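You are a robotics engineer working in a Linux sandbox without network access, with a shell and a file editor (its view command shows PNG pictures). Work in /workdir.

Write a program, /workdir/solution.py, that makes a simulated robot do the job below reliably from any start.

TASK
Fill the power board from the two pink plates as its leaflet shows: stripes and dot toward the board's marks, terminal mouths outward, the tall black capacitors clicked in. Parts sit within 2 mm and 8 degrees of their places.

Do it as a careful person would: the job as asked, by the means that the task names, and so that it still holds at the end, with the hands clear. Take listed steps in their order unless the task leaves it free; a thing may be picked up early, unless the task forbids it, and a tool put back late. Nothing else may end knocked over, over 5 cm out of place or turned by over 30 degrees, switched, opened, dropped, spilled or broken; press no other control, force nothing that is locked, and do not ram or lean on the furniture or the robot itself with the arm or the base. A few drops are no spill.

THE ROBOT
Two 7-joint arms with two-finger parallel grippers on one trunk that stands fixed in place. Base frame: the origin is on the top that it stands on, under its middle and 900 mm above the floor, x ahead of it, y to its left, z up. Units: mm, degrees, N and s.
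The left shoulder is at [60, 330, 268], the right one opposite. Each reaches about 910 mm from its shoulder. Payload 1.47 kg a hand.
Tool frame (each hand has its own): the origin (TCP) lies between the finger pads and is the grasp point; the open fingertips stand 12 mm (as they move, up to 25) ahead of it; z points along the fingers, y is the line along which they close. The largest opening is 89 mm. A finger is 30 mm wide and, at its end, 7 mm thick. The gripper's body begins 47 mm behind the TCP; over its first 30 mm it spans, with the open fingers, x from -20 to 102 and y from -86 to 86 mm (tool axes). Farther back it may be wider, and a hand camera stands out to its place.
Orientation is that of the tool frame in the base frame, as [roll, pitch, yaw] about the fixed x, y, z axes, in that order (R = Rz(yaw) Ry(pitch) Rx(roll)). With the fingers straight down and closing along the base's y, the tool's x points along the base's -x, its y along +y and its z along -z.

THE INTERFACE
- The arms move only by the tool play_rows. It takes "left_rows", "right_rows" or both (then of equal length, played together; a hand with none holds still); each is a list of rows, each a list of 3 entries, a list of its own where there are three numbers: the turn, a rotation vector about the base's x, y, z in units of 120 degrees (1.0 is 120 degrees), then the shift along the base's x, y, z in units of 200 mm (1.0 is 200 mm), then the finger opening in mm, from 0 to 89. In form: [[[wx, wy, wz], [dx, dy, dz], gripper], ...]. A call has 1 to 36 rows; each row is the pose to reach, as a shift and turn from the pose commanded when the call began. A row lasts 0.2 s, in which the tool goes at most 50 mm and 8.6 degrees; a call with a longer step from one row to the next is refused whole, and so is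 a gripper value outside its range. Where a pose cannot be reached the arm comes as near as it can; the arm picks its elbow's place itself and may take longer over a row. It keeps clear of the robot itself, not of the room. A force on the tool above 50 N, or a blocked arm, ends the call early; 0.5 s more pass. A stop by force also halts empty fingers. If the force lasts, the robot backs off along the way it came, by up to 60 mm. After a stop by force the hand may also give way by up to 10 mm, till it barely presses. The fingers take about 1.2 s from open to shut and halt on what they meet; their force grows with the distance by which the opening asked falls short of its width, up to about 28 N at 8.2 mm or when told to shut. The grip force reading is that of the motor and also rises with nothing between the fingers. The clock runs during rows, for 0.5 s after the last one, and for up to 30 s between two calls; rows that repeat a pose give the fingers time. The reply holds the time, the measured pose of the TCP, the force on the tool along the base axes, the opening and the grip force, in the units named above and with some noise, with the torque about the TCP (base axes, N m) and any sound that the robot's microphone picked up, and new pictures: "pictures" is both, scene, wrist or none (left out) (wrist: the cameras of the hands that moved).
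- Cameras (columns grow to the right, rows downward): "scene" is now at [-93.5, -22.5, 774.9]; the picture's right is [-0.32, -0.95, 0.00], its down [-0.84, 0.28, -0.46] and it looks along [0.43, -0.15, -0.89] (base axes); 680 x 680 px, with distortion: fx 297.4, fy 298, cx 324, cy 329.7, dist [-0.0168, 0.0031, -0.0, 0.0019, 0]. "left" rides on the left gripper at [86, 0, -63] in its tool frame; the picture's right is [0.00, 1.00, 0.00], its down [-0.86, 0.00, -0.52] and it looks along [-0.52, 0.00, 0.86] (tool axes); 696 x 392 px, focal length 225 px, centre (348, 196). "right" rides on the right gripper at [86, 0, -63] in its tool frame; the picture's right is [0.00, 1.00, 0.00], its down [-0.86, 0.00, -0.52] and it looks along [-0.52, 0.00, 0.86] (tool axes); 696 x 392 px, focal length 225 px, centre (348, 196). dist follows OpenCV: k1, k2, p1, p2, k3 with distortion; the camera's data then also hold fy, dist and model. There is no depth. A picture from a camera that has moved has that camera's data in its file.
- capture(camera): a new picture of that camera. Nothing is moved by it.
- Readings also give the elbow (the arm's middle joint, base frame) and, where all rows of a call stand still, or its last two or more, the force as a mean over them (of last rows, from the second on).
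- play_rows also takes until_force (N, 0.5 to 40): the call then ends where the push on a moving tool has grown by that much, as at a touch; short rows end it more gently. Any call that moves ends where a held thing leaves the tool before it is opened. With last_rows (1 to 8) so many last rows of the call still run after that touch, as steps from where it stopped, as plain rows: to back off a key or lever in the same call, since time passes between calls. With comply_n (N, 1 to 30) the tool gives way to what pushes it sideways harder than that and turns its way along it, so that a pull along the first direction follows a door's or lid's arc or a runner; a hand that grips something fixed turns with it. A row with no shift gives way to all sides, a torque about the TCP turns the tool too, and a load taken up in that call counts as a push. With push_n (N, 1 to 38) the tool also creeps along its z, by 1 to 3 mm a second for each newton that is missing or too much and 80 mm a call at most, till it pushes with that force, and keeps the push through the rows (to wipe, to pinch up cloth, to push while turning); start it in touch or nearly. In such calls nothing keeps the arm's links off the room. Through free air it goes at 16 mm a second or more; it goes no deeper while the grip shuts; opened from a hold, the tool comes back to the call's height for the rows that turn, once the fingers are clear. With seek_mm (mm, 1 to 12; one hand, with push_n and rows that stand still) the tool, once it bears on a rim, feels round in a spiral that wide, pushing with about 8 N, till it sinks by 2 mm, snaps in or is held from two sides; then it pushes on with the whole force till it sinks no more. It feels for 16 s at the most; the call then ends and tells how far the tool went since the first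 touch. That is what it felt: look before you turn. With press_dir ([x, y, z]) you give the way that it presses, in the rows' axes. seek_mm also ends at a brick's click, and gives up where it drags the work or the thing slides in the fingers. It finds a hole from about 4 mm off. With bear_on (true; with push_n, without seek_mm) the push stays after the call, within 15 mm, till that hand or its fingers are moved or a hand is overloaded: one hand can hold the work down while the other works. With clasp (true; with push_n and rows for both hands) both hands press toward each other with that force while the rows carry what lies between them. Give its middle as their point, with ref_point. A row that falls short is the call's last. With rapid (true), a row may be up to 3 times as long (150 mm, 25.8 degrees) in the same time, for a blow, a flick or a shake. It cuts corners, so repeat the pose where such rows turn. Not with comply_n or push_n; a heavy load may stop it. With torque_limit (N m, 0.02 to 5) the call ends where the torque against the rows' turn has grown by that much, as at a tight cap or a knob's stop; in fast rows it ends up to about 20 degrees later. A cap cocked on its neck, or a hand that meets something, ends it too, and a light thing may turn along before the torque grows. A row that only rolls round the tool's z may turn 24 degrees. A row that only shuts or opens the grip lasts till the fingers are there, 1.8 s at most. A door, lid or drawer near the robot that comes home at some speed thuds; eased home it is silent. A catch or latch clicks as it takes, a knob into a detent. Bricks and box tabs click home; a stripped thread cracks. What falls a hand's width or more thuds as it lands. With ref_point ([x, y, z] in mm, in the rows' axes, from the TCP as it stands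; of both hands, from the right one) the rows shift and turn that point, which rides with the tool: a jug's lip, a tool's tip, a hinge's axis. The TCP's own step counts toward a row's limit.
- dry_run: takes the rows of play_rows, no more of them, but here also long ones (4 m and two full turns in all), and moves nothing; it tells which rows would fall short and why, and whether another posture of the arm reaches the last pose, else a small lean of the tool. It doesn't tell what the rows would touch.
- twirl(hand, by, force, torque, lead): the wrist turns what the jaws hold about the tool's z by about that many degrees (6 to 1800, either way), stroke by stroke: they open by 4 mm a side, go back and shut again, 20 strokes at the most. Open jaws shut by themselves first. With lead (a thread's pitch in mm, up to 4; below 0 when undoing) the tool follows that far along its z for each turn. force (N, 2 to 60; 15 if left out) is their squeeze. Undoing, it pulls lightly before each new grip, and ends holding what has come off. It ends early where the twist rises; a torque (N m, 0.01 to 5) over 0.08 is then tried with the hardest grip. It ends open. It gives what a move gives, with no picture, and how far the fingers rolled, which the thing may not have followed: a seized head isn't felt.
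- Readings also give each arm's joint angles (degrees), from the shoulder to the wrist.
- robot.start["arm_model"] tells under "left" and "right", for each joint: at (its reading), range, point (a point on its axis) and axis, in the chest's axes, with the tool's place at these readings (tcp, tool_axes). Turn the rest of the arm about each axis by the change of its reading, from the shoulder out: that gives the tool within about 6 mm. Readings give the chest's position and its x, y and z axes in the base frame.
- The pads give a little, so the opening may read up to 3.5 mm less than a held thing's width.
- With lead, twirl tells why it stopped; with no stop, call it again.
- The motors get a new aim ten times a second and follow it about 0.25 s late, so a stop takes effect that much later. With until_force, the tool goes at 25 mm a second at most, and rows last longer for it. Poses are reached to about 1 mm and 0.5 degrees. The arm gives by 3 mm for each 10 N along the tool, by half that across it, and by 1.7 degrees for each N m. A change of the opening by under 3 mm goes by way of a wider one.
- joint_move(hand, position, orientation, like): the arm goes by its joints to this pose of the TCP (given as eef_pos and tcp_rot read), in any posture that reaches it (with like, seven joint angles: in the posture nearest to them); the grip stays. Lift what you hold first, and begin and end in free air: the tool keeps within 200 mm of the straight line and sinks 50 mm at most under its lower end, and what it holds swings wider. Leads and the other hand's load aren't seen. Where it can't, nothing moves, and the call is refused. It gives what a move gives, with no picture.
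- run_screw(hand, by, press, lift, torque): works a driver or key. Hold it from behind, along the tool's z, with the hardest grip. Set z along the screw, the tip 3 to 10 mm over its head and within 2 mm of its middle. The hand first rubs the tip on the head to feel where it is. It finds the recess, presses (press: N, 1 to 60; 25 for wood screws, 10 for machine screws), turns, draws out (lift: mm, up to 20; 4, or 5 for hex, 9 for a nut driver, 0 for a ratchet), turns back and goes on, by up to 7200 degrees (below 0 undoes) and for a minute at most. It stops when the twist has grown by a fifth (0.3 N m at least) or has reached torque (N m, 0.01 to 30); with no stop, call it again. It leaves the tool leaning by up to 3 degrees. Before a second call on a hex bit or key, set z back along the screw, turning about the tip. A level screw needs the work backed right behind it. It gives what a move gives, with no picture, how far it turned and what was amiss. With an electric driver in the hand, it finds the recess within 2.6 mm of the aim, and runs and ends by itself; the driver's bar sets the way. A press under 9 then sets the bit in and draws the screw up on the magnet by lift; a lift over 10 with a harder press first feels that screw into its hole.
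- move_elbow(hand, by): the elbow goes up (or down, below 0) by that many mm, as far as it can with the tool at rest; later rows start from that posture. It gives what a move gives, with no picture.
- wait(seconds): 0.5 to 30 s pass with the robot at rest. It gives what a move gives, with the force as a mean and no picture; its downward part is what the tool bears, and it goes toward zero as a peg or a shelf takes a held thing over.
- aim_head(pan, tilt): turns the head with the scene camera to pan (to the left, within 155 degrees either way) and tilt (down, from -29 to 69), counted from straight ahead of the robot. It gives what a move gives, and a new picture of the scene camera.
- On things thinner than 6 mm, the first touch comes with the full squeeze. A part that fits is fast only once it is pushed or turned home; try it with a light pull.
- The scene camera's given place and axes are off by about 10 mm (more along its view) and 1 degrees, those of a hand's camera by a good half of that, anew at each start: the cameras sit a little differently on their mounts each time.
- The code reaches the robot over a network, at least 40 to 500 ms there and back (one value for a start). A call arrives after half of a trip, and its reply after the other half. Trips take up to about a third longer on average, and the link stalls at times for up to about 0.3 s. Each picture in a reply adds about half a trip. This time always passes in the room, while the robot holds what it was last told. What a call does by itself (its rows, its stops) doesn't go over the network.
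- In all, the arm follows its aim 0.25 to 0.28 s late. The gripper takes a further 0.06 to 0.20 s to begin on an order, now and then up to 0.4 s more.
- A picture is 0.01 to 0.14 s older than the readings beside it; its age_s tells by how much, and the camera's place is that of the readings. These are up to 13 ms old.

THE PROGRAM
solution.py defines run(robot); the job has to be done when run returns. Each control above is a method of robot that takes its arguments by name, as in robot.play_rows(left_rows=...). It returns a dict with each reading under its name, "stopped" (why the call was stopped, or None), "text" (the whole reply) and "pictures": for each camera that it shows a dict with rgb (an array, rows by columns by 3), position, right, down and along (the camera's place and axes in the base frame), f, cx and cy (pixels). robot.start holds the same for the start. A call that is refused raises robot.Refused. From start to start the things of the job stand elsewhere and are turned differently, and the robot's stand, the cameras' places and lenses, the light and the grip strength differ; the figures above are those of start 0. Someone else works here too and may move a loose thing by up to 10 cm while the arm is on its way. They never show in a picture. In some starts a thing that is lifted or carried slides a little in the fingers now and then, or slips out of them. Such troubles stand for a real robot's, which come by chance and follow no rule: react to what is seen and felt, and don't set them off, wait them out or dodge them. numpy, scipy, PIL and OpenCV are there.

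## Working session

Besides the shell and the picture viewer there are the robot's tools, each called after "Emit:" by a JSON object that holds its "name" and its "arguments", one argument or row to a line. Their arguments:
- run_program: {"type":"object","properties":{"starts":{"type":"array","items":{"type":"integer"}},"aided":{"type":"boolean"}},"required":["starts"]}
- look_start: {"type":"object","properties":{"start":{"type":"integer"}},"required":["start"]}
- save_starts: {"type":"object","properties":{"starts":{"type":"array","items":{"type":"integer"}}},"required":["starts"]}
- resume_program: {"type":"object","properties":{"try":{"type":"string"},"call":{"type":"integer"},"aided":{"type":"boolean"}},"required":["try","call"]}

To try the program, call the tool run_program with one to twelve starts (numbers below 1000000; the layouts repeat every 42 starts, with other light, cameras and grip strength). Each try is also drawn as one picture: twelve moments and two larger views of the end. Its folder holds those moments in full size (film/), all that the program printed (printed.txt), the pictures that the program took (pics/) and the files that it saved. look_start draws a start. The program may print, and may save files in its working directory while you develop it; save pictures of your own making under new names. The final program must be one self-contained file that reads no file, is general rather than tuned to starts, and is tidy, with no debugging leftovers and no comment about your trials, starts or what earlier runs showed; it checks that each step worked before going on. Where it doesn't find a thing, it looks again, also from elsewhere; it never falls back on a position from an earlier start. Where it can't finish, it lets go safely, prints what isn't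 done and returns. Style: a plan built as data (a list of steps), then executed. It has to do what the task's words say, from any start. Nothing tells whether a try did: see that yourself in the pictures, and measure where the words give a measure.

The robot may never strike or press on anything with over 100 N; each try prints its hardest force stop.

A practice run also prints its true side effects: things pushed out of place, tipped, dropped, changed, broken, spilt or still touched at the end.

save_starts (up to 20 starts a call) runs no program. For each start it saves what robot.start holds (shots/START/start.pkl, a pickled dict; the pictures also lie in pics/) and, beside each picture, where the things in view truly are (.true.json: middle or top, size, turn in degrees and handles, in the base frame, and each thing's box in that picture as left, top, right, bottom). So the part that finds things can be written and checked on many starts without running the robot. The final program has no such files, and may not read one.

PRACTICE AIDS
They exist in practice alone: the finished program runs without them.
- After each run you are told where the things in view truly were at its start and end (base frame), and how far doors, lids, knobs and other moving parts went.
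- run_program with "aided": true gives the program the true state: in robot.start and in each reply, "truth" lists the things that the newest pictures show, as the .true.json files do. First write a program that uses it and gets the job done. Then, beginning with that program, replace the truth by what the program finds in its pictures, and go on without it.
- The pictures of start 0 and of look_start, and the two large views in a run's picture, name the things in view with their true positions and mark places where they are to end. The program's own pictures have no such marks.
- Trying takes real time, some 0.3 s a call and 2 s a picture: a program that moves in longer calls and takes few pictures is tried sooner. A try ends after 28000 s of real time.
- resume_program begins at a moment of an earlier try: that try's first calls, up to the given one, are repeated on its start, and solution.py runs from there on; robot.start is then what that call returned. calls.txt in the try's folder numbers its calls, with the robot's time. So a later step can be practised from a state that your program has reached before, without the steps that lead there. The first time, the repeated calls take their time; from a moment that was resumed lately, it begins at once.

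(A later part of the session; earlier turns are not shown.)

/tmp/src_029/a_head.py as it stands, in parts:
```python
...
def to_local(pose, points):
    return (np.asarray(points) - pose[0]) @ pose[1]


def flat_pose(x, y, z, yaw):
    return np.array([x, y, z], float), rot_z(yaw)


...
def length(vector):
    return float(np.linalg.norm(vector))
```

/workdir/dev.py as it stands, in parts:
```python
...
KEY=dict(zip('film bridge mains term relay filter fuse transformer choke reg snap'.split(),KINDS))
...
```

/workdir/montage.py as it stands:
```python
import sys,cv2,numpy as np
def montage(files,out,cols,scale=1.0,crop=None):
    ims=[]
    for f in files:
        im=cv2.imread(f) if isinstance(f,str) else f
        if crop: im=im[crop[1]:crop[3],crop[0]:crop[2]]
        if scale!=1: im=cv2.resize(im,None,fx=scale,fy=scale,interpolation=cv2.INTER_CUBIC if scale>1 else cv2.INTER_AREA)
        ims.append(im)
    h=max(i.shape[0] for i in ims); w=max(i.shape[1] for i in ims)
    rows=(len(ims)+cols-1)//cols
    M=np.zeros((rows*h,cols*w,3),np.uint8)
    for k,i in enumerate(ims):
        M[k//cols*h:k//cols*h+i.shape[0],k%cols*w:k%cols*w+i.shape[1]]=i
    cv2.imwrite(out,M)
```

Emit:
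{"name": "run_program", "arguments": {
  "starts": [400,405,409,416,422,425,429,433,434,437,438,441]
}}

```text
start 400: the program ran to its end; ended at 1034 s after 574 calls; force stops 0; side effects: none; picture: runs/029_start400/film.png
truly, at the start (base frame, mm): solder pallet middle [303.0, -213.0, 12.0], turned -103.0 degrees; potted transformer middle [351.0, 63.0, 25.0], turned -4.0 degrees; finned regulator middle [344.0, -8.0, 27.0], turned -94.0 degrees; ring choke middle [297.0, 67.0, 24.0], turned -94.0 degrees; bridge rectifier middle [293.0, -5.0, 14.0], turned -4.0 degrees; film capacitor middle [251.0, 70.0, 18.0], turned -94.0 degrees; film capacitor middle [247.0, -2.0, 18.0], turned -4.0 degrees; mains terminal middle [203.0, 34.0, 18.0], turned -94.0 degrees; filter capacitor middle [351.0, -428.0, 21.0], turned -89.0 degrees; filter capacitor middle [352.0, -476.0, 21.0], turned 91.0 degrees; upright fuse holder middle [259.0, -526.0, 21.0], turned 1.0 degrees; output relay middle [303.0, -439.0, 19.0], turned 91.0 degrees; output relay middle [305.0, -509.0, 19.0], turned -89.0 degrees; output terminal middle [257.0, -430.0, 18.0], turned -89.0 degrees; output terminal middle [258.0, -478.0, 18.0], turned 91.0 degrees; snap-in capacitor middle [401.0, -435.0, 28.0], turned 91.0 degrees
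truly, at the end (base frame, mm): solder pallet middle [303.0, -213.0, 12.0], turned -103.0 degrees; potted transformer middle [371.0, -150.0, 32.0], turned -103.0 degrees; finned regulator middle [334.0, -305.0, 35.0], turned -103.0 degrees; ring choke middle [330.0, -133.0, 31.0], turned -103.0 degrees; bridge rectifier middle [321.0, -174.0, 21.0], turned -103.0 degrees; film capacitor middle [285.0, -168.0, 25.0], turned -103.0 degrees; film capacitor middle [295.0, -125.0, 25.0], turned -105.0 degrees; mains terminal middle [257.0, -130.0, 25.0], turned -103.0 degrees; filter capacitor middle [297.0, -275.0, 28.0], turned -102.0 degrees; filter capacitor middle [305.0, -243.0, 28.0], turned -97.0 degrees; filter capacitor middle [312.0, -211.0, 28.0], turned -104.0 degrees; upright fuse holder middle [290.0, -307.0, 29.0], turned 78.0 degrees; output relay middle [259.0, -281.0, 26.0], turned -103.0 degrees; output relay middle [271.0, -229.0, 26.0], turned -103.0 degrees; output terminal middle [236.0, -220.0, 25.0], turned -103.0 degrees; output terminal middle [224.0, -273.0, 25.0], turned -103.0 degrees
Trouble in 'set the film capacitor at (-84, -28)': the left arm was stopped on its way (stopped (left hand): the held thing left the tool; the commanded pose is now the measured one)
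Trouble in 'set the film capacitor at (-84, -28)': the film capacitor is not between the fingers
The board is filled.

start 405: the program ran to its end; ended at 764 s after 487 calls; force stops 0; side effects: none; picture: runs/029_start405/film.png
truly, at the start (base frame, mm): solder pallet middle [271.0, -231.0, 12.0], turned -83.0 degrees; potted transformer middle [292.0, 64.0, 25.0], turned -9.0 degrees; finned regulator middle [278.0, -7.0, 27.0], turned -99.0 degrees; ring choke middle [238.0, 73.0, 24.0], turned -99.0 degrees; bridge rectifier middle [227.0, 2.0, 14.0], turned -9.0 degrees; film capacitor middle [193.0, 80.0, 18.0], turned -99.0 degrees; film capacitor middle [182.0, 9.0, 18.0], turned -9.0 degrees; mains terminal middle [142.0, 50.0, 18.0], turned -99.0 degrees; filter capacitor middle [268.0, -418.0, 21.0], turned -92.0 degrees; filter capacitor middle [266.0, -466.0, 21.0], turned 88.0 degrees; filter capacitor middle [264.0, -514.0, 21.0], turned 178.0 degrees; upright fuse holder middle [170.0, -511.0, 21.0], turned -2.0 degrees; output relay middle [219.0, -426.0, 19.0], turned 88.0 degrees; output relay middle [216.0, -496.0, 19.0], turned -92.0 degrees; output terminal middle [174.0, -415.0, 18.0], turned -92.0 degrees; output terminal middle [172.0, -463.0, 18.0], turned 88.0 degrees
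truly, at the end (base frame, mm): solder pallet middle [271.0, -230.0, 12.0], turned -83.0 degrees; potted transformer middle [315.0, -149.0, 32.0], turned -83.0 degrees; finned regulator middle [330.0, -307.0, 35.0], turned -83.0 degrees; ring choke middle [269.0, -146.0, 31.0], turned -83.0 degrees; bridge rectifier middle [275.0, -188.0, 21.0], turned -84.0 degrees; film capacitor middle [239.0, -194.0, 25.0], turned 97.0 degrees; film capacitor middle [234.0, -151.0, 25.0], turned -84.0 degrees; mains terminal middle [199.0, -168.0, 25.0], turned -84.0 degrees; filter capacitor middle [287.0, -291.0, 28.0], turned -83.0 degrees; filter capacitor middle [279.0, -226.0, 28.0], turned -82.0 degrees; filter capacitor middle [283.0, -258.0, 28.0], turned -84.0 degrees; upright fuse holder middle [290.0, -323.0, 29.0], turned 97.0 degrees; output relay middle [252.0, -309.0, 26.0], turned -84.0 degrees; output relay middle [246.0, -256.0, 26.0], turned -84.0 degrees; output terminal middle [211.0, -260.0, 25.0], turned -83.0 degrees; output terminal middle [217.0, -314.0, 25.0], turned -83.0 degrees
The board is filled.

start 409: the program ran to its end; ended at 824 s after 478 calls; force stops 0; side effects: none; picture: runs/029_start409/film.png
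truly, at the start (base frame, mm): solder pallet middle [295.0, -227.0, 12.0], turned -101.0 degrees; potted transformer middle [327.0, 56.0, 25.0], turned -12.0 degrees; finned regulator middle [310.0, -14.0, 27.0], turned -102.0 degrees; ring choke middle [274.0, 67.0, 24.0], turned -102.0 degrees; bridge rectifier middle [259.0, -3.0, 14.0], turned -12.0 degrees; film capacitor middle [229.0, 77.0, 18.0], turned -102.0 degrees; film capacitor middle [214.0, 6.0, 18.0], turned -12.0 degrees; mains terminal middle [176.0, 49.0, 18.0], turned -102.0 degrees; filter capacitor middle [249.0, -415.0, 21.0], turned -89.0 degrees; filter capacitor middle [250.0, -463.0, 21.0], turned 91.0 degrees; filter capacitor middle [250.0, -511.0, 21.0], turned -179.0 degrees; upright fuse holder middle [156.0, -512.0, 21.0], turned 1.0 degrees; output relay middle [201.0, -425.0, 19.0], turned 91.0 degrees; output relay middle [202.0, -495.0, 19.0], turned -89.0 degrees; output terminal middle [155.0, -416.0, 18.0], turned -89.0 degrees; output terminal middle [156.0, -464.0, 18.0], turned 91.0 degrees
truly, at the end (base frame, mm): solder pallet middle [295.0, -227.0, 12.0], turned -101.0 degrees; potted transformer middle [360.0, -162.0, 32.0], turned -101.0 degrees; finned regulator middle [329.0, -317.0, 35.0], turned -101.0 degrees; ring choke middle [319.0, -145.0, 31.0], turned -101.0 degrees; bridge rectifier middle [311.0, -187.0, 21.0], turned -100.0 degrees; film capacitor middle [275.0, -183.0, 25.0], turned -101.0 degrees; film capacitor middle [283.0, -139.0, 25.0], turned -101.0 degrees; mains terminal middle [245.0, -146.0, 25.0], turned -101.0 degrees; filter capacitor middle [292.0, -290.0, 28.0], turned -101.0 degrees; filter capacitor middle [303.0, -225.0,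 28.0], turned -100.0 degrees; filter capacitor middle [298.0, -256.0, 28.0], turned -101.0 degrees; upright fuse holder middle [286.0, -321.0, 29.0], turned 79.0 degrees; output relay middle [253.0, -296.0, 26.0], turned -100.0 degrees; output relay middle [263.0, -243.0, 26.0], turned -100.0 degrees; output terminal middle [228.0, -236.0, 25.0], turned -101.0 degrees; output terminal middle [218.0, -289.0, 25.0], turned -101.0 degrees
The board is filled.

start 416: the program ran to its end; ended at 817 s after 479 calls; force stops 0; side effects: none; picture: runs/029_start416/film.png
truly, at the start (base frame, mm): solder pallet middle [335.0, -198.0, 12.0], turned -89.0 degrees; potted transformer middle [399.0, 64.0, 25.0], turned -20.0 degrees; finned regulator middle [372.0, -3.0, 27.0], turned -110.0 degrees; ring choke middle [349.0, 83.0, 24.0], turned -110.0 degrees; bridge rectifier middle [324.0, 15.0, 14.0], turned -20.0 degrees; film capacitor middle [305.0, 99.0, 18.0], turned -110.0 degrees; film capacitor middle [280.0, 31.0, 18.0], turned -20.0 degrees; mains terminal middle [249.0, 79.0, 18.0], turned -110.0 degrees; filter capacitor middle [310.0, -415.0, 21.0], turned -76.0 degrees; filter capacitor middle [321.0, -462.0, 21.0], turned 104.0 degrees; filter capacitor middle [333.0, -508.0, 21.0], turned -166.0 degrees; upright fuse holder middle [242.0, -531.0, 21.0], turned 14.0 degrees; output relay middle [265.0, -437.0, 19.0], turned 104.0 degrees; output relay middle [283.0, -505.0, 19.0], turned -76.0 degrees; output terminal middle [218.0, -438.0, 18.0], turned -76.0 degrees; output terminal middle [230.0, -485.0, 18.0], turned 104.0 degrees
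truly, at the end (base frame, mm): solder pallet middle [333.0, -197.0, 12.0], turned -88.0 degrees; potted transformer middle [383.0, -119.0, 32.0], turned -88.0 degrees; finned regulator middle [386.0, -278.0, 35.0], turned -89.0 degrees; ring choke middle [339.0, -113.0, 31.0], turned -88.0 degrees; bridge rectifier middle [341.0, -155.0, 21.0], turned -88.0 degrees; film capacitor middle [303.0, -114.0, 25.0], turned -88.0 degrees; film capacitor middle [305.0, -158.0, 25.0], turned 92.0 degrees; mains terminal middle [268.0, -128.0, 25.0], turned -89.0 degrees; filter capacitor middle [343.0, -259.0, 28.0], turned -87.0 degrees; filter capacitor middle [341.0, -192.0, 28.0], turned -89.0 degrees; filter capacitor middle [342.0, -226.0, 28.0], turned -88.0 degrees; upright fuse holder middle [344.0, -291.0, 29.0], turned 91.0 degrees; output relay middle [307.0, -274.0, 26.0], turned -89.0 degrees; output relay middle [306.0, -220.0, 26.0], turned -88.0 degrees; output terminal middle [270.0, -221.0, 25.0], turned -88.0 degrees; output terminal middle [271.0, -274.0, 25.0], turned -88.0 degrees
The board is filled.

start 422: the program ran to its end; ended at 2012 s after 881 calls; force stops 0; side effects: none; picture: runs/029_start422/film.png
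truly, at the start (base frame, mm): solder pallet middle [313.0, -223.0, 12.0], turned -104.0 degrees; potted transformer middle [358.0, 50.0, 25.0], turned -1.0 degrees; finned regulator middle [355.0, -22.0, 27.0], turned -91.0 degrees; ring choke middle [304.0, 51.0, 24.0], turned -91.0 degrees; bridge rectifier middle [303.0, -21.0, 14.0], turned -1.0 degrees; film capacitor middle [258.0, 51.0, 18.0], turned -91.0 degrees; film capacitor middle [257.0, -21.0, 18.0], turned -1.0 degrees; mains terminal middle [212.0, 14.0, 18.0], turned -91.0 degrees; filter capacitor middle [268.0, -443.0, 21.0], turned -89.0 degrees; filter capacitor middle [268.0, -491.0, 21.0], turned 91.0 degrees; filter capacitor middle [269.0, -539.0, 21.0], turned -179.0 degrees; upright fuse holder middle [175.0, -540.0, 21.0], turned 1.0 degrees; output relay middle [220.0, -453.0, 19.0], turned 91.0 degrees; output relay middle [221.0, -523.0, 19.0], turned -89.0 degrees; output terminal middle [174.0, -444.0, 18.0], turned -89.0 degrees; output terminal middle [174.0, -492.0, 18.0], turned 91.0 degrees
truly, at the end (base frame, mm): solder pallet middle [313.0, -223.0, 12.0], turned -104.0 degrees; potted transformer middle [382.0, -162.0, 32.0], turned -104.0 degrees; finned regulator middle [342.0, -314.0, 35.0], turned -104.0 degrees; ring choke middle [341.0, -144.0, 31.0], turned -104.0 degrees; bridge rectifier middle [330.0, -185.0, 21.0], turned -104.0 degrees; film capacitor middle [295.0, -177.0, 25.0], turned -103.0 degrees; film capacitor middle [305.0, -135.0, 25.0], turned 76.0 degrees; mains terminal middle [267.0, -140.0, 25.0], turned -104.0 degrees; filter capacitor middle [306.0, -286.0, 28.0], turned -104.0 degrees; filter capacitor middle [321.0, -222.0, 28.0],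 turned -105.0 degrees; filter capacitor middle [314.0, -254.0, 28.0], turned -104.0 degrees; upright fuse holder middle [298.0, -316.0, 29.0], turned 75.0 degrees; output relay middle [268.0, -290.0, 26.0], turned -104.0 degrees; output relay middle [280.0, -237.0, 26.0], turned -104.0 degrees; output terminal middle [245.0, -230.0, 25.0], turned -104.0 degrees; output terminal middle [233.0, -282.0, 25.0], turned -104.0 degrees
Trouble in 'set the regulator at (82, 52)': the left arm was stopped on its way (stopped (left hand): the held thing left the tool; the commanded pose is now the measured one)
Trouble in 'set the regulator at (82, 52)': no regulator was found
Trouble in 'set the regulator at (82, 52)': no regulator was found
The board is filled.

start 425: the program ran to its end; ended at 675 s after 462 calls; force stops 0; side effects: none; picture: runs/029_start425/film.png
truly, at the start (base frame, mm): solder pallet middle [310.0, -214.0, 12.0], turned -105.0 degrees; potted transformer middle [322.0, 84.0, 25.0], turned -5.0 degrees; finned regulator middle [313.0, 13.0, 27.0], turned -95.0 degrees; ring choke middle [268.0, 89.0, 24.0], turned -95.0 degrees; bridge rectifier middle [262.0, 17.0, 14.0], turned -5.0 degrees; film capacitor middle [222.0, 93.0, 18.0], turned -95.0 degrees; film capacitor middle [216.0, 21.0, 18.0], turned -5.0 degrees; mains terminal middle [173.0, 59.0, 18.0], turned -95.0 degrees; filter capacitor middle [241.0, -426.0, 21.0], turned -86.0 degrees; filter capacitor middle [245.0, -474.0, 21.0], turned 94.0 degrees; filter capacitor middle [248.0, -522.0, 21.0], turned -176.0 degrees; upright fuse holder middle [155.0, -529.0, 21.0], turned 4.0 degrees; output relay middle [194.0, -439.0, 19.0], turned 94.0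 degrees; output relay middle [199.0, -509.0, 19.0], turned -86.0 degrees; output terminal middle [147.0, -433.0, 18.0], turned -86.0 degrees; output terminal middle [151.0, -481.0, 18.0], turned 94.0 degrees
truly, at the end (base frame, mm): solder pallet middle [310.0, -215.0, 12.0], turned -105.0 degrees; potted transformer middle [381.0, -155.0, 32.0], turned -105.0 degrees; finned regulator middle [336.0, -307.0, 35.0], turned -106.0 degrees; ring choke middle [340.0, -136.0, 31.0], turned -105.0 degrees; bridge rectifier middle [329.0, -177.0, 21.0], turned -105.0 degrees; film capacitor middle [294.0, -169.0, 25.0], turned -106.0 degrees; film capacitor middle [306.0, -126.0, 25.0], turned 74.0 degrees; mains terminal middle [267.0, -130.0, 25.0], turned -106.0 degrees; filter capacitor middle [301.0, -277.0, 28.0], turned -106.0 degrees; filter capacitor middle [318.0, -213.0, 28.0], turned -106.0 degrees; filter capacitor middle [310.0, -245.0, 28.0], turned -105.0 degrees; upright fuse holder middle [292.0, -308.0, 29.0], turned 74.0 degrees; output relay middle [262.0, -281.0, 26.0], turned -106.0 degrees; output relay middle [277.0, -228.0, 26.0], turned -105.0 degrees; output terminal middle [243.0, -219.0, 25.0], turned -105.0 degrees; output terminal middle [228.0, -271.0, 25.0], turned -105.0 degrees
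The board is filled.

start 429: the program ran to its end; ended at 973 s after 513 calls; force stops 0; side effects: none; picture: runs/029_start429/film.png
truly, at the start (base frame, mm): solder pallet middle [288.0, -225.0, 12.0], turned -81.0 degrees; potted transformer middle [360.0, 88.0, 25.0], turned -7.0 degrees; finned regulator middle [349.0, 17.0, 27.0], turned -97.0 degrees; ring choke middle [306.0, 95.0, 24.0], turned -97.0 degrees; bridge rectifier middle [297.0, 23.0, 14.0], turned -7.0 degrees; film capacitor middle [261.0, 101.0, 18.0], turned -97.0 degrees; film capacitor middle [252.0, 29.0, 18.0], turned -7.0 degrees; mains terminal middle [210.0, 69.0, 18.0], turned -97.0 degrees; filter capacitor middle [348.0, -430.0, 21.0], turned -95.0 degrees; filter capacitor middle [344.0, -478.0, 21.0], turned 85.0 degrees; filter capacitor middle [340.0, -526.0, 21.0], turned 175.0 degrees; upright fuse holder middle [246.0, -518.0, 21.0], turned -5.0 degrees; output relay middle [299.0, -436.0, 19.0], turned 85.0 degrees; output relay middle [293.0, -506.0, 19.0], turned -95.0 degrees; output terminal middle [254.0, -423.0, 18.0], turned -95.0 degrees; output terminal middle [250.0, -471.0, 18.0], turned 85.0 degrees
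truly, at the end (base frame, mm): solder pallet middle [287.0, -224.0, 12.0], turned -81.0 degrees; potted transformer middle [326.0, -141.0, 32.0], turned -81.0 degrees; finned regulator middle [350.0, -297.0, 35.0], turned -81.0 degrees; ring choke middle [282.0, -140.0, 31.0], turned -81.0 degrees; bridge rectifier middle [288.0, -181.0, 21.0], turned -81.0 degrees; film capacitor middle [254.0, -189.0, 25.0], turned 99.0 degrees; film capacitor middle [246.0, -146.0, 25.0], turned 99.0 degrees; mains terminal middle [213.0, -166.0, 25.0], turned -80.0 degrees; filter capacitor middle [306.0, -284.0, 28.0], turned -82.0 degrees; filter capacitor middle [295.0, -219.0, 28.0], turned -82.0 degrees; filter capacitor middle [300.0, -251.0, 28.0], turned -81.0 degrees; upright fuse holder middle [311.0, -316.0, 29.0], turned 102.0 degrees; output relay middle [272.0, -304.0, 26.0], turned -81.0 degrees; output relay middle [264.0, -250.0, 26.0], turned -81.0 degrees; output terminal middle [228.0, -257.0, 25.0], turned -81.0 degrees; output terminal middle [237.0, -309.0, 25.0], turned -81.0 degrees
Trouble in 'set the transformer at (-76, 52)': the transformer is not between the fingers
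The board is filled.

start 433: the program ran to its end; ended at 685 s after 464 calls; force stops 0; side effects: none; picture: runs/029_start433/film.png
truly, at the start (base frame, mm): solder pallet middle [295.0, -211.0, 12.0], turned -95.0 degrees; potted transformer middle [270.0, 53.0, 25.0], turned -1.0 degrees; finned regulator middle [267.0, -19.0, 27.0], turned -91.0 degrees; ring choke middle [216.0, 54.0, 24.0], turned -91.0 degrees; bridge rectifier middle [215.0, -18.0, 14.0], turned -1.0 degrees; film capacitor middle [170.0, 54.0, 18.0], turned -91.0 degrees; film capacitor middle [169.0, -18.0, 18.0], turned -1.0 degrees; mains terminal middle [123.0, 17.0, 18.0], turned -91.0 degrees; filter capacitor middle [317.0, -401.0, 21.0], turned -96.0 degrees; filter capacitor middle [312.0, -448.0, 21.0], turned 84.0 degrees; filter capacitor middle [308.0, -496.0, 21.0], turned 174.0 degrees; upright fuse holder middle [214.0, -487.0, 21.0], turned -6.0 degrees; output relay middle [268.0, -406.0, 19.0], turned 84.0 degrees; output relay middle [261.0, -475.0, 19.0], turned -96.0 degrees; output terminal middle [224.0, -391.0, 18.0], turned -96.0 degrees; output terminal middle [219.0, -439.0, 18.0], turned 84.0 degrees
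truly, at the end (base frame, mm): solder pallet middle [295.0, -211.0, 12.0], turned -95.0 degrees; potted transformer middle [353.0, -140.0, 32.0], turned -94.0 degrees; finned regulator middle [338.0, -298.0, 35.0], turned -95.0 degrees; ring choke middle [310.0, -128.0, 31.0], turned -95.0 degrees; bridge rectifier middle [307.0, -171.0, 21.0], turned -95.0 degrees; film capacitor middle [270.0, -169.0, 25.0], turned -95.0 degrees; film capacitor middle [274.0, -126.0, 25.0], turned 85.0 degrees; mains terminal middle [238.0, -136.0, 25.0], turned -95.0 degrees; filter capacitor middle [299.0, -274.0, 28.0], turned -95.0 degrees; filter capacitor middle [304.0, -208.0, 28.0], turned -96.0 degrees; filter capacitor middle [301.0, -241.0, 28.0], turned -97.0 degrees; upright fuse holder middle [296.0, -306.0, 29.0], turned 85.0 degrees; output relay middle [266.0, -231.0, 26.0], turned -95.0 degrees; output relay middle [261.0, -285.0, 26.0], turned -94.0 degrees; output terminal middle [229.0, -228.0, 25.0], turned -95.0 degrees; output terminal middle [226.0, -282.0, 25.0], turned -94.0 degrees
The board is filled.

start 434: the program ran to its end; ended at 1108 s after 654 calls; force stops 0; side effects: none; picture: runs/029_start434/film.png
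truly, at the start (base frame, mm): solder pallet middle [330.0, -189.0, 12.0], turned -87.0 degrees; potted transformer middle [429.0, 114.0, 25.0], turned -25.0 degrees; finned regulator middle [397.0, 50.0, 27.0], turned -115.0 degrees; ring choke middle [381.0, 137.0, 24.0], turned -115.0 degrees; bridge rectifier middle [350.0, 72.0, 14.0], turned -25.0 degrees; film capacitor middle [339.0, 157.0, 18.0], turned -115.0 degrees; film capacitor middle [308.0, 92.0, 18.0], turned -25.0 degrees; mains terminal middle [281.0, 142.0, 18.0], turned -115.0 degrees; filter capacitor middle [307.0, -377.0, 21.0], turned -92.0 degrees; filter capacitor middle [306.0, -425.0, 21.0], turned 88.0 degrees; filter capacitor middle [304.0, -473.0, 21.0], turned 178.0 degrees; upright fuse holder middle [210.0, -471.0, 21.0], turned -2.0 degrees; output relay middle [259.0, -386.0, 19.0], turned 88.0 degrees; output relay middle [257.0, -456.0, 19.0], turned -92.0 degrees; output terminal middle [213.0, -375.0, 18.0], turned -92.0 degrees; output terminal middle [212.0, -423.0, 18.0], turned 88.0 degrees
truly, at the end (base frame, mm): solder pallet middle [330.0, -189.0, 12.0], turned -87.0 degrees; potted transformer middle [378.0, -111.0, 32.0], turned -87.0 degrees; finned regulator middle [384.0, -269.0, 35.0], turned -87.0 degrees; ring choke middle [334.0, -105.0, 31.0], turned -87.0 degrees; bridge rectifier middle [335.0, -147.0, 21.0], turned -87.0 degrees; film capacitor middle [300.0, -151.0, 25.0], turned -87.0 degrees; film capacitor middle [298.0, -107.0, 25.0], turned 93.0 degrees; mains terminal middle [262.0, -123.0, 25.0], turned -87.0 degrees; filter capacitor middle [341.0, -251.0, 28.0], turned -87.0 degrees; filter capacitor middle [338.0, -185.0, 28.0],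 turned -81.0 degrees; filter capacitor middle [339.0, -218.0, 28.0], turned -87.0 degrees; upright fuse holder middle [343.0, -283.0, 29.0], turned -86.0 degrees; output relay middle [306.0, -267.0, 26.0], turned -87.0 degrees; output relay middle [303.0, -213.0, 26.0], turned -87.0 degrees; output terminal middle [267.0, -215.0, 25.0], turned -88.0 degrees; output terminal middle [270.0, -268.0, 25.0], turned -88.0 degrees
Trouble in 'set the fuse holder at (94, 8)': the right arm was stopped on its way (stopped (right hand): the held thing left the tool; the commanded pose is now the measured one)
Trouble in 'set the fuse holder at (94, 8)': the right arm did not arrive (stopped in row 5 (right hand): the force on the tool changed by as much as was asked; the commanded pose now lies on the row's line, as far along as the tool got)
The board is filled.

start 437: the program ran to its end; ended at 685 s after 468 calls; force stops 0; side effects: none; picture: runs/029_start437/film.png
truly, at the start (base frame, mm): solder pallet middle [329.0, -234.0, 12.0], turned -94.0 degrees; potted transformer middle [429.0, 78.0, 25.0], turned -7.0 degrees; finned regulator middle [418.0, 7.0, 27.0], turned -97.0 degrees; ring choke middle [376.0, 84.0, 24.0], turned -97.0 degrees; bridge rectifier middle [367.0, 13.0, 14.0], turned -7.0 degrees; film capacitor middle [330.0, 90.0, 18.0], turned -97.0 degrees; film capacitor middle [321.0, 18.0, 18.0], turned -7.0 degrees; mains terminal middle [280.0, 58.0, 18.0], turned -97.0 degrees; filter capacitor middle [350.0, -413.0, 21.0], turned -92.0 degrees; filter capacitor middle [346.0, -508.0, 21.0], turned 178.0 degrees; upright fuse holder middle [252.0, -505.0, 21.0], turned -2.0 degrees; output relay middle [301.0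, -421.0, 19.0], turned 88.0 degrees; output relay middle [298.0, -491.0, 19.0], turned -92.0 degrees; output terminal middle [256.0, -409.0, 18.0], turned -92.0 degrees; output terminal middle [254.0, -457.0, 18.0], turned 88.0 degrees; snap-in capacitor middle [399.0, -423.0, 28.0], turned 88.0 degrees
truly, at the end (base frame, mm): solder pallet middle [328.0, -235.0, 12.0], turned -95.0 degrees; potted transformer middle [386.0, -163.0, 32.0], turned -95.0 degrees; finned regulator middle [371.0, -321.0, 35.0], turned -95.0 degrees; ring choke middle [343.0, -151.0, 31.0], turned -95.0 degrees; bridge rectifier middle [340.0, -194.0, 21.0], turned -95.0 degrees; film capacitor middle [304.0, -192.0, 25.0], turned -94.0 degrees; film capacitor middle [308.0, -149.0, 25.0], turned 85.0 degrees; mains terminal middle [271.0, -160.0, 25.0], turned -95.0 degrees; filter capacitor middle [331.0, -297.0, 28.0], turned -98.0 degrees; filter capacitor middle [337.0, -231.0, 28.0], turned -97.0 degrees; filter capacitor middle [334.0, -264.0, 28.0], turned -97.0 degrees; upright fuse holder middle [328.0, -329.0, 29.0], turned 86.0 degrees; output relay middle [294.0, -308.0, 26.0], turned -95.0 degrees; output relay middle [299.0, -255.0, 26.0], turned -95.0 degrees; output terminal middle [263.0, -251.0, 25.0], turned -95.0 degrees; output terminal middle [258.0, -305.0, 25.0], turned -95.0 degrees
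The board is filled.

start 438: the program ran to its end; ended at 755 s after 464 calls; force stops 0; side effects: none; picture: runs/029_start438/film.png
truly, at the start (base frame, mm): solder pallet middle [272.0, -226.0, 12.0], turned -100.0 degrees; potted transformer middle [387.0, 77.0, 25.0], turned 1.0 degrees; finned regulator middle [386.0, 5.0, 27.0], turned -89.0 degrees; ring choke middle [333.0, 76.0, 24.0], turned -89.0 degrees; bridge rectifier middle [334.0, 4.0, 14.0], turned 1.0 degrees; film capacitor middle [287.0, 75.0, 18.0], turned -89.0 degrees; film capacitor middle [288.0, 3.0, 18.0], turned 1.0 degrees; mains terminal middle [242.0, 37.0, 18.0], turned -89.0 degrees; filter capacitor middle [321.0, -442.0, 21.0], turned -93.0 degrees; filter capacitor middle [319.0, -490.0, 21.0], turned 87.0 degrees; filter capacitor middle [316.0, -538.0, 21.0], turned 177.0 degrees; upright fuse holder middle [222.0, -533.0, 21.0], turned -3.0 degrees; output relay middle [273.0, -449.0, 19.0], turned 87.0 degrees; output relay middle [269.0, -519.0, 19.0], turned -93.0 degrees; output terminal middle [227.0, -437.0, 18.0], turned -93.0 degrees; output terminal middle [225.0, -485.0, 18.0], turned 87.0 degrees
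truly, at the end (base frame, mm): solder pallet middle [272.0, -226.0, 12.0], turned -100.0 degrees; potted transformer middle [336.0, -160.0, 32.0], turned -100.0 degrees; finned regulator middle [307.0, -316.0, 35.0], turned -100.0 degrees; ring choke middle [294.0, -144.0, 31.0], turned -100.0 degrees; bridge rectifier middle [287.0, -186.0, 21.0], turned -100.0 degrees; film capacitor middle [251.0, -182.0, 25.0], turned -100.0 degrees; film capacitor middle [259.0, -138.0, 25.0], turned -100.0 degrees; mains terminal middle [221.0, -147.0, 25.0], turned -99.0 degrees; filter capacitor middle [269.0, -289.0, 28.0], turned -100.0 degrees; filter capacitor middle [281.0, -223.0, 28.0], turned -99.0 degrees; filter capacitor middle [275.0, -256.0, 28.0], turned -100.0 degrees; upright fuse holder middle [264.0, -320.0, 29.0], turned 81.0 degrees; output relay middle [232.0, -297.0, 26.0], turned -100.0 degrees; output relay middle [241.0, -243.0, 26.0], turned -99.0 degrees; output terminal middle [205.0, -237.0, 25.0], turned -100.0 degrees; output terminal middle [196.0, -291.0, 25.0], turned -100.0 degrees
The board is filled.

start 441: the program ran to its end; ended at 709 s after 465 calls; force stops 0; side effects: none; picture: runs/029_start441/film.png
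truly, at the start (base frame, mm): solder pallet middle [278.0, -231.0, 12.0], turned -90.0 degrees; potted transformer middle [361.0, 43.0, 25.0], turned -19.0 degrees; finned regulator middle [336.0, -24.0, 27.0], turned -109.0 degrees; ring choke middle [310.0, 61.0, 24.0], turned -109.0 degrees; bridge rectifier middle [287.0, -8.0, 14.0], turned -19.0 degrees; film capacitor middle [267.0, 75.0, 18.0], turned -109.0 degrees; film capacitor middle [243.0, 7.0, 18.0], turned -19.0 degrees; mains terminal middle [211.0, 54.0, 18.0], turned -109.0 degrees; filter capacitor middle [275.0, -415.0, 21.0], turned -93.0 degrees; filter capacitor middle [272.0, -463.0, 21.0], turned 87.0 degrees; filter capacitor middle [270.0, -511.0, 21.0], turned 177.0 degrees; upright fuse holder middle [176.0, -506.0, 21.0], turned -3.0 degrees; output relay middle [226.0, -423.0, 19.0], turned 87.0 degrees; output relay middle [223.0, -493.0, 19.0], turned -93.0 degrees; output terminal middle [181.0, -411.0, 18.0], turned -93.0 degrees; output terminal middle [179.0, -458.0, 18.0], turned 87.0 degrees
truly, at the end (base frame, mm): solder pallet middle [278.0, -231.0, 12.0], turned -90.0 degrees; potted transformer middle [330.0, -155.0, 32.0], turned -89.0 degrees; finned regulator middle [329.0, -313.0, 35.0], turned -90.0 degrees; ring choke middle [286.0, -148.0, 31.0], turned -90.0 degrees; bridge rectifier middle [286.0, -190.0, 21.0], turned -90.0 degrees; film capacitor middle [249.0, -191.0, 25.0], turned -89.0 degrees; film capacitor middle [249.0, -148.0, 25.0], turned -90.0 degrees; mains terminal middle [214.0, -162.0, 25.0], turned -90.0 degrees; filter capacitor middle [286.0, -294.0, 28.0], turned -90.0 degrees; filter capacitor middle [286.0, -227.0, 28.0], turned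 -90.0 degrees; filter capacitor middle [286.0, -260.0, 28.0], turned -88.0 degrees; upright fuse holder middle [287.0, -326.0, 29.0], turned 89.0 degrees; output relay middle [251.0, -308.0, 26.0], turned -90.0 degrees; output relay middle [250.0, -253.0, 26.0], turned -89.0 degrees; output terminal middle [214.0, -254.0, 25.0], turned -90.0 degrees; output terminal middle [215.0, -308.0, 25.0], turned -90.0 degrees
truly, parts that move: power strip switch turns from -7 (shut) to 7 (open) degrees: 7 at the start, 7 to 7 on the way, 7 at the end
The board is filled.
```

```bash
cd /workdir && export OMP_NUM_THREADS=1 OPENBLAS_NUM_THREADS=1 && cat snapchk.py && python snapchk.py 029; ls runs/029_start400; grep -c -i "snap" runs/029_start*/calls.txt; cmp solution.py runs/029_start400/solution.py && echo same
```

```text
"""snapchk.py RUN: the snap-ins in the last board pictures of each try, measured with free height and tilt, and drawn"""
import sys,json
from dev import *
from PIL import Image
from multiprocessing import Pool
def load(f,cam):
    d=json.load(open(f));d['rgb']=np.array(Image.open(f[:-4]+'png').convert('RGB'))
    R=Rotation.from_matrix(np.array([d['right'],d['down'],d['along']]).T).as_matrix()
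    M=(CAMERA_MOUNT[0],Rotation.from_matrix(CAMERA_MOUNT[1]).as_matrix())
    return View(d,compose((np.array(d['position'],float),R),invert(M)),88.,cam)
def one(r):
    F=sorted(glob.glob(r+'/pics/*.json'),key=lambda f:int(f.split('/')[-1].split('_')[0]));hand=F[-1].split('_')[-1][:-5]
    F=[f for f in F if hand in f.split('/')[-1]];cam=Camera();S=[]
    for f in F[2:9]:
        v=load(f,cam);b=spot_board(v,BOARD_HEIGHT)
        if b and len(S)<5: board=b;S.append((v,*find_pads(v,b)))
    board,mis=calibrate(cam,S,board);V=[load(f,cam) for f in F[-4:]]
    solids=[x.placed(flat_pose(*p,0,0)) for k in KINDS[:-1] for p in k.places for x in k.solids];fits=[]
    for v in [None]+[load(f,cam) for f in F[-5:-4]]:
        starts=[board] if v is None else [shifted(flat_pose(*p[0][:2],BOARD_HEIGHT,yaw_of(like(p,board)[1])),d) for p in patches(v,v.greenish,BOARD_HEIGHT,9000)[:1] for d in grid(6,6,6).reshape(-1,3)]
        fits+=[fit_part(V,Assembly(solids,st),BOARD_DOUBT*3) for st in starts]
        if max(f[1] for f in fits)>.55: break
    b,sh=max(fits,key=lambda f:f[1])
    if sh<.5: return r[-3:]+' no board %.2f'%sh,None
    parts=[Part(k,compose(b,flat_pose(*p,0,0))) for k in KINDS for p in k.places];out=[]
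    for p in parts[-2:]:
        o=[q for q in parts if q is not p];pose,share=fit_part(V,p,np.array([3,3,4,3,3,8.]),o);d=compose(invert(p.pose),pose)
        out.append('off %s tilt %.1f stripe %+d share %.2f'%(np.round(d[0],1),np.degrees(np.arccos(min(1,d[1][2,2]))),SPINS[np.argmax(mark_light(V,Part(p.kind,(pose[0],p.pose[1])),o))],share))
    v=V[0];u,w=np.meshgrid(np.arange(-42,58,.33),np.arange(78,22,-.33));P=to_world(b,np.dstack([u,w,0*u+39.6]).reshape(-1,3)).reshape(*u.shape,3)
    im=v.sample(v.project(P));im=np.ascontiguousarray(np.clip(255*(im.clip(0)/np.percentile(im,99.5))**.7,0,255).astype(np.uint8)[...,::-1]);cv2.putText(im,r[-3:],(3,14),0,.5,(0,255,255),1)
    return r[-3:]+' | '+' | '.join(out),im
if __name__=='__main__':
    R=Pool(2).map(one,sorted(glob.glob('runs/%s_*'%sys.argv[1])));print('\n'.join(t for t,_ in R));I=[i for _,i in R if i is not None];I+=[0*I[0]]*(-len(I)%3)
    cv2.imwrite('v/snap_%s.png'%sys.argv[1],np.vstack([np.hstack(I[i:i+3]) for i in range(0,len(I),3)]))
400 | off [-0.5 -0.7 -0.5] tilt 1.5 stripe +4 share 0.82 | off [-0.9 -0.8 -0. ] tilt 1.7 stripe +4 share 0.82
405 | off [-0.2 -0.7  0.2] tilt 0.7 stripe +2 share 0.75 | off [-0.5 -0.7  0.5] tilt 0.3 stripe +2 share 0.71
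409 | off [ 0.  -0.8 -0.3] tilt 1.2 stripe +4 share 0.85 | off [-0.6 -0.7  0.1] tilt 0.8 stripe +4 share 0.78
416 | off [-0.3 -1.1  0.3] tilt 1.2 stripe +4 share 0.81 | off [-1.1 -1.2  1.2] tilt 0.9 stripe +2 share 0.83
422 | off [ 0.  -0.7 -0.2] tilt 0.7 stripe +2 share 0.84 | off [-0.6 -0.8  0.7] tilt 0.6 stripe +2 share 0.82
425 | off [-0.2 -1.1  1.8] tilt 0.8 stripe +2 share 0.83 | off [-1.2 -1.2  2.5] tilt 0.9 stripe +2 share 0.87
429 | off [-0.  -0.5  0.2] tilt 1.0 stripe +2 share 0.81 | off [-0.4 -0.6  0.6] tilt 0.5 stripe +2 share 0.78
433 | off [-0.2 -0.9  0.7] tilt 1.2 stripe +6 share 0.81 | off [-0.9 -0.7  0.7] tilt 1.4 stripe +2 share 0.80
434 | off [-0.5 -1.1  0.5] tilt 1.1 stripe +8 share 0.80 | off [-0.9 -1.   0.6] tilt 1.3 stripe +4 share 0.83
437 | off [-0.2 -0.5  0.6] tilt 0.7 stripe +2 share 0.76 | off [-0.7 -0.6  0.5] tilt 0.7 stripe +2 share 0.78
438 | off [-0.2 -0.6  0.4] tilt 0.9 stripe +4 share 0.78 | off [-0.9 -0.6  0.5] tilt 1.1 stripe +2 share 0.82
441 | off [-0.1 -1.  -0.1] tilt 1.2 stripe +4 share 0.82 | off [-0.7 -1.1  0.3] tilt 1.1 stripe +4 share 0.81
calls.txt
film
film.png
pics
printed.txt
solution.py
runs/029_start400/calls.txt:0
runs/029_start405/calls.txt:0
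runs/029_start409/calls.txt:0
runs/029_start416/calls.txt:0
runs/029_start422/calls.txt:0
runs/029_start425/calls.txt:0
runs/029_start429/calls.txt:0
runs/029_start433/calls.txt:0
runs/029_start434/calls.txt:0
runs/029_start437/calls.txt:0
runs/029_start438/calls.txt:0
runs/029_start441/calls.txt:0
same
```

```bash
cd /workdir && export OMP_NUM_THREADS=1 OPENBLAS_NUM_THREADS=1 && cat > t_029.py <<'E'
from dev import *
order='transformer reg choke bridge film film mains filter filter filter fuse relay relay term term'.split()
ZS=dict(transformer=32,reg=35,choke=31,bridge=21,film=25,mains=25,filter=28,fuse=29,relay=26,term=25)
T={
400:"303 -213 12 -103;371 -150 32 -103;334 -305 35 -103;330 -133 31 -103;321 -174 21 -103;285 -168 25 -103;295 -125 25 -105;257 -130 25 -103;297 -275 28 -102;305 -243 28 -97;312 -211 28 -104;290 -307 29 78;259 -281 26 -103;271 -229 26 -103;236 -220 25 -103;224 -273 25 -103",
405:"271 -230 12 -83;315 -149 32 -83;330 -307 35 -83;269 -146 31 -83;275 -188 21 -84;239 -194 25 97;234 -151 25 -84;199 -168 25 -84;287 -291 28 -83;279 -226 28 -82;283 -258 28 -84;290 -323 29 97;252 -309 26 -84;246 -256 26 -84;211 -260 25 -83;217 -314 25 -83",
409:"295 -227 12 -101;360 -162 32 -101;329 -317 35 -101;319 -145 31 -101;311 -187 21 -100;275 -183 25 -101;283 -139 25 -101;245 -146 25 -101;292 -290 28 -101;303 -225 28 -100;298 -256 28 -101;286 -321 29 79;253 -296 26 -100;263 -243 26 -100;228 -236 25 -101;218 -289 25 -101",
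416:"333 -197 12 -88;383 -119 32 -88;386 -278 35 -89;339 -113 31 -88;341 -155 21 -88;303 -114 25 -88;305 -158 25 92;268 -128 25 -89;343 -259 28 -87;341 -192 28 -89;342 -226 28 -88;344 -291 29 91;307 -274 26 -89;306 -220 26 -88;270 -221 25 -88;271 -274 25 -88",
422:"313 -223 12 -104;382 -162 32 -104;342 -314 35 -104;341 -144 31 -104;330 -185 21 -104;295 -177 25 -103;305 -135 25 76;267 -140 25 -104;306 -286 28 -104;321 -222 28 -105;314 -254 28 -104;298 -316 29 75;268 -290 26 -104;280 -237 26 -104;245 -230 25 -104;233 -282 25 -104",
425:"310 -215 12 -105;381 -155 32 -105;336 -307 35 -106;340 -136 31 -105;329 -177 21 -105;294 -169 25 -106;306 -126 25 74;267 -130 25 -106;301 -277 28 -106;318 -213 28 -106;310 -245 28 -105;292 -308 29 74;262 -281 26 -106;277 -228 26 -105;243 -219 25 -105;228 -271 25 -105",
429:"287 -224 12 -81;326 -141 32 -81;350 -297 35 -81;282 -140 31 -81;288 -181 21 -81;254 -189 25 99;246 -146 25 99;213 -166 25 -80;306 -284 28 -82;295 -219 28 -82;300 -251 28 -81;311 -316 29 102;272 -304 26 -81;264 -250 26 -81;228 -257 25 -81;237 -309 25 -81",
433:"295 -211 12 -95;353 -140 32 -94;338 -298 35 -95;310 -128 31 -95;307 -171 21 -95;270 -169 25 -95;274 -126 25 85;238 -136 25 -95;299 -274 28 -95;304 -208 28 -96;301 -241 28 -97;296 -306 29 85;266 -231 26 -95;261 -285 26 -94;229 -228 25 -95;226 -282 25 -94",
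434:"330 -189 12 -87;378 -111 32 -87;384 -269 35 -87;334 -105 31 -87;335 -147 21 -87;300 -151 25 -87;298 -107 25 93;262 -123 25 -87;341 -251 28 -87;338 -185 28 -81;339 -218 28 -87;343 -283 29 -86;306 -267 26 -87;303 -213 26 -87;267 -215 25 -88;270 -268 25 -88",
437:"328 -235 12 -95;386 -163 32 -95;371 -321 35 -95;343 -151 31 -95;340 -194 21 -95;304 -192 25 -94;308 -149 25 85;271 -160 25 -95;331 -297 28 -98;337 -231 28 -97;334 -264 28 -97;328 -329 29 86;294 -308 26 -95;299 -255 26 -95;263 -251 25 -95;258 -305 25 -95",
438:"272 -226 12 -100;336 -160 32 -100;307 -316 35 -100;294 -144 31 -100;287 -186 21 -100;251 -182 25 -100;259 -138 25 -100;221 -147 25 -99;269 -289 28 -100;281 -223 28 -99;275 -256 28 -100;264 -320 29 81;232 -297 26 -100;241 -243 26 -99;205 -237 25 -100;196 -291 25 -100",
441:"278 -231 12 -90;330 -155 32 -89;329 -313 35 -90;286 -148 31 -90;286 -190 21 -90;249 -191 25 -89;249 -148 25 -90;214 -162 25 -90;286 -294 28 -90;286 -227 28 -90;286 -260 28 -88;287 -326 29 89;251 -308 26 -90;250 -253 26 -89;214 -254 25 -90;215 -308 25 -90"}
E=[]
for s,t in T.items():
    r=np.array([[float(x) for x in p.split()] for p in t.split(';')]);b=flat_pose(*r[0]);e=[]
    for k,p in zip(order,r[1:]):
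        loc=to_local(b,p[:3])[:2];pl=min(KEY[k].places,key=lambda q:length(loc-q))
        per=180 if KEY[k].two_way else 360
        e.append((*(loc-pl),p[2]-ZS[k],(p[3]-r[0,3]+per/2)%per-per/2))
    E.append(e)
E=np.array(E);print('mean offset of listed middle from place');print({k:tuple(np.round(m,1).tolist()) for k,m in zip(order,E[:,:,:2].mean(0))})
for s,e in zip(T,E):
    d=np.linalg.norm(e[:,:2]-np.where(np.array(order)[:,None]=='reg',E[:,:,:2].mean(0),0),axis=1)
    print(s,'worst xy %.1f (%s)'%(d.max(),order[d.argmax()]),'z',abs(e[:,2]).max(),'yaw',abs(e[:,3]).max())
E
python t_029.py
```

```text
mean offset of listed middle from place
{'transformer': (-0.0, 0.1), 'reg': (0.4, -1.8), 'choke': (0.0, 0.1), 'bridge': (0.4, 0.2), 'film': (0.3, 0.1), 'mains': (0.2, 0.2), 'filter': (0.0, 0.2), 'fuse': (0.3, 0.3), 'relay': (0.2, 0.2), 'term': (0.2, 0.4)}
400 worst xy 0.9 (relay) z 0.0 yaw 6.0
405 worst xy 1.8 (transformer) z 0.0 yaw 1.0
409 worst xy 1.2 (filter) z 0.0 yaw 1.0
416 worst xy 1.9 (mains) z 0.0 yaw 1.0
422 worst xy 1.3 (term) z 0.0 yaw 1.0
425 worst xy 1.4 (film) z 0.0 yaw 1.0
429 worst xy 1.5 (term) z 0.0 yaw 3.0
433 worst xy 1.6 (term) z 0.0 yaw 2.0
434 worst xy 0.9 (bridge) z 0.0 yaw 6.0
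437 worst xy 1.1 (choke) z 0.0 yaw 3.0
438 worst xy 1.3 (term) z 0.0 yaw 1.0
441 worst xy 1.4 (film) z 0.0 yaw 2.0
```

View /workdir/v/snap_029.png

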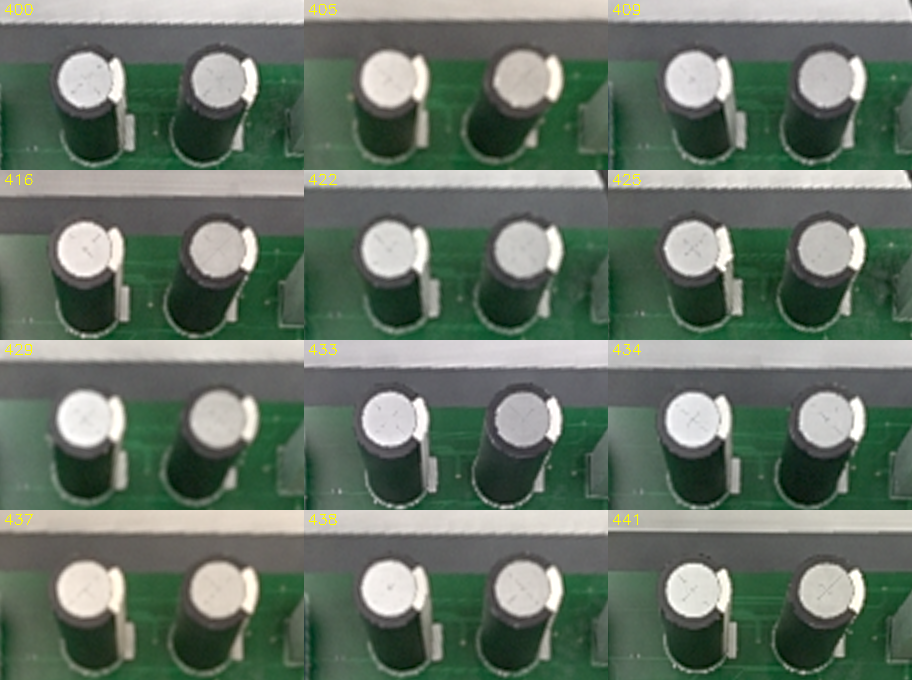

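View /workdir/runs/029_start425/film.png

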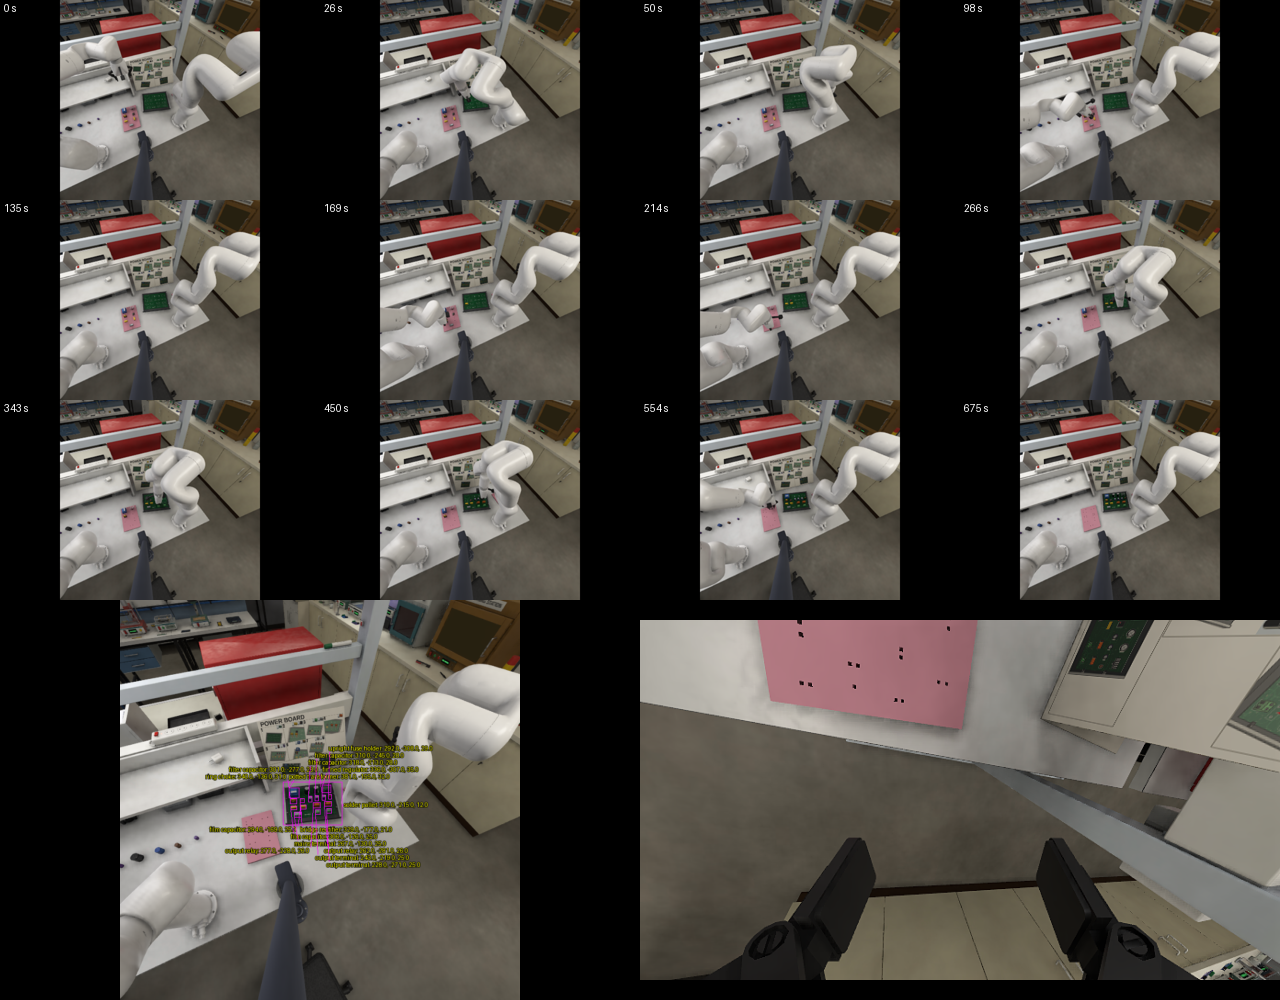

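```bash
cd /workdir && tail -75 runs/029_start425/calls.txt | cut -c1-170
```

```text
388 559.8 s joint_move
389 559.8 s capture
390 561.9 s play_rows
391 562.0 s capture
392 562.9 s play_rows
393 565.4 s play_rows
394 566.7 s play_rows
395 568.0 s play_rows
396 569.4 s play_rows
397 569.5 s capture
398 574.0 s joint_move
399 575.6 s joint_move
400 578.0 s joint_move
401 578.9 s play_rows
402 581.8 s joint_move
403 581.9 s capture
404 584.7 s play_rows
405 585.9 s play_rows
406 587.4 s play_rows
407 587.5 s capture
408 588.7 s play_rows
409 589.9 s play_rows
410 590.0 s capture
411 594.5 s joint_move
412 595.2 s joint_move
413 595.3 s capture
414 597.9 s play_rows
415 597.9 s capture
416 599.0 s play_rows
417 600.8 s play_rows
418 605.4 s play_rows
419 606.1 s joint_move
420 607.5 s play_rows
421 608.7 s play_rows
422 610.1 s play_rows
423 610.2 s capture
424 612.1 s play_rows
425 614.2 s joint_move
426 614.3 s capture
427 617.1 s play_rows
428 618.3 s play_rows
429 619.9 s play_rows
430 620.0 s capture
431 621.2 s play_rows
432 622.0 s play_rows
433 622.0 s capture
434 626.5 s joint_move
435 628.1 s joint_move
436 628.1 s capture
437 630.9 s play_rows
438 631.0 s capture
439 632.1 s play_rows
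440 633.5 s play_rows
441 634.6 s play_rows
442 636.9 s play_rows
443 637.7 s joint_move
444 639.0 s play_rows
445 640.2 s play_rows
446 641.6 s play_rows
447 641.6 s capture
448 644.0 s play_rows
449 646.8 s joint_move
450 646.8 s capture
451 648.1 s joint_move
452 648.1 s capture
453 650.3 s joint_move
454 650.4 s capture
455 653.1 s joint_move
456 655.3 s joint_move
457 656.3 s joint_move
458 656.3 s capture
459 661.5 s joint_move
460 661.5 s capture
461 672.5 s joint_move
462 674.7 s joint_move
```

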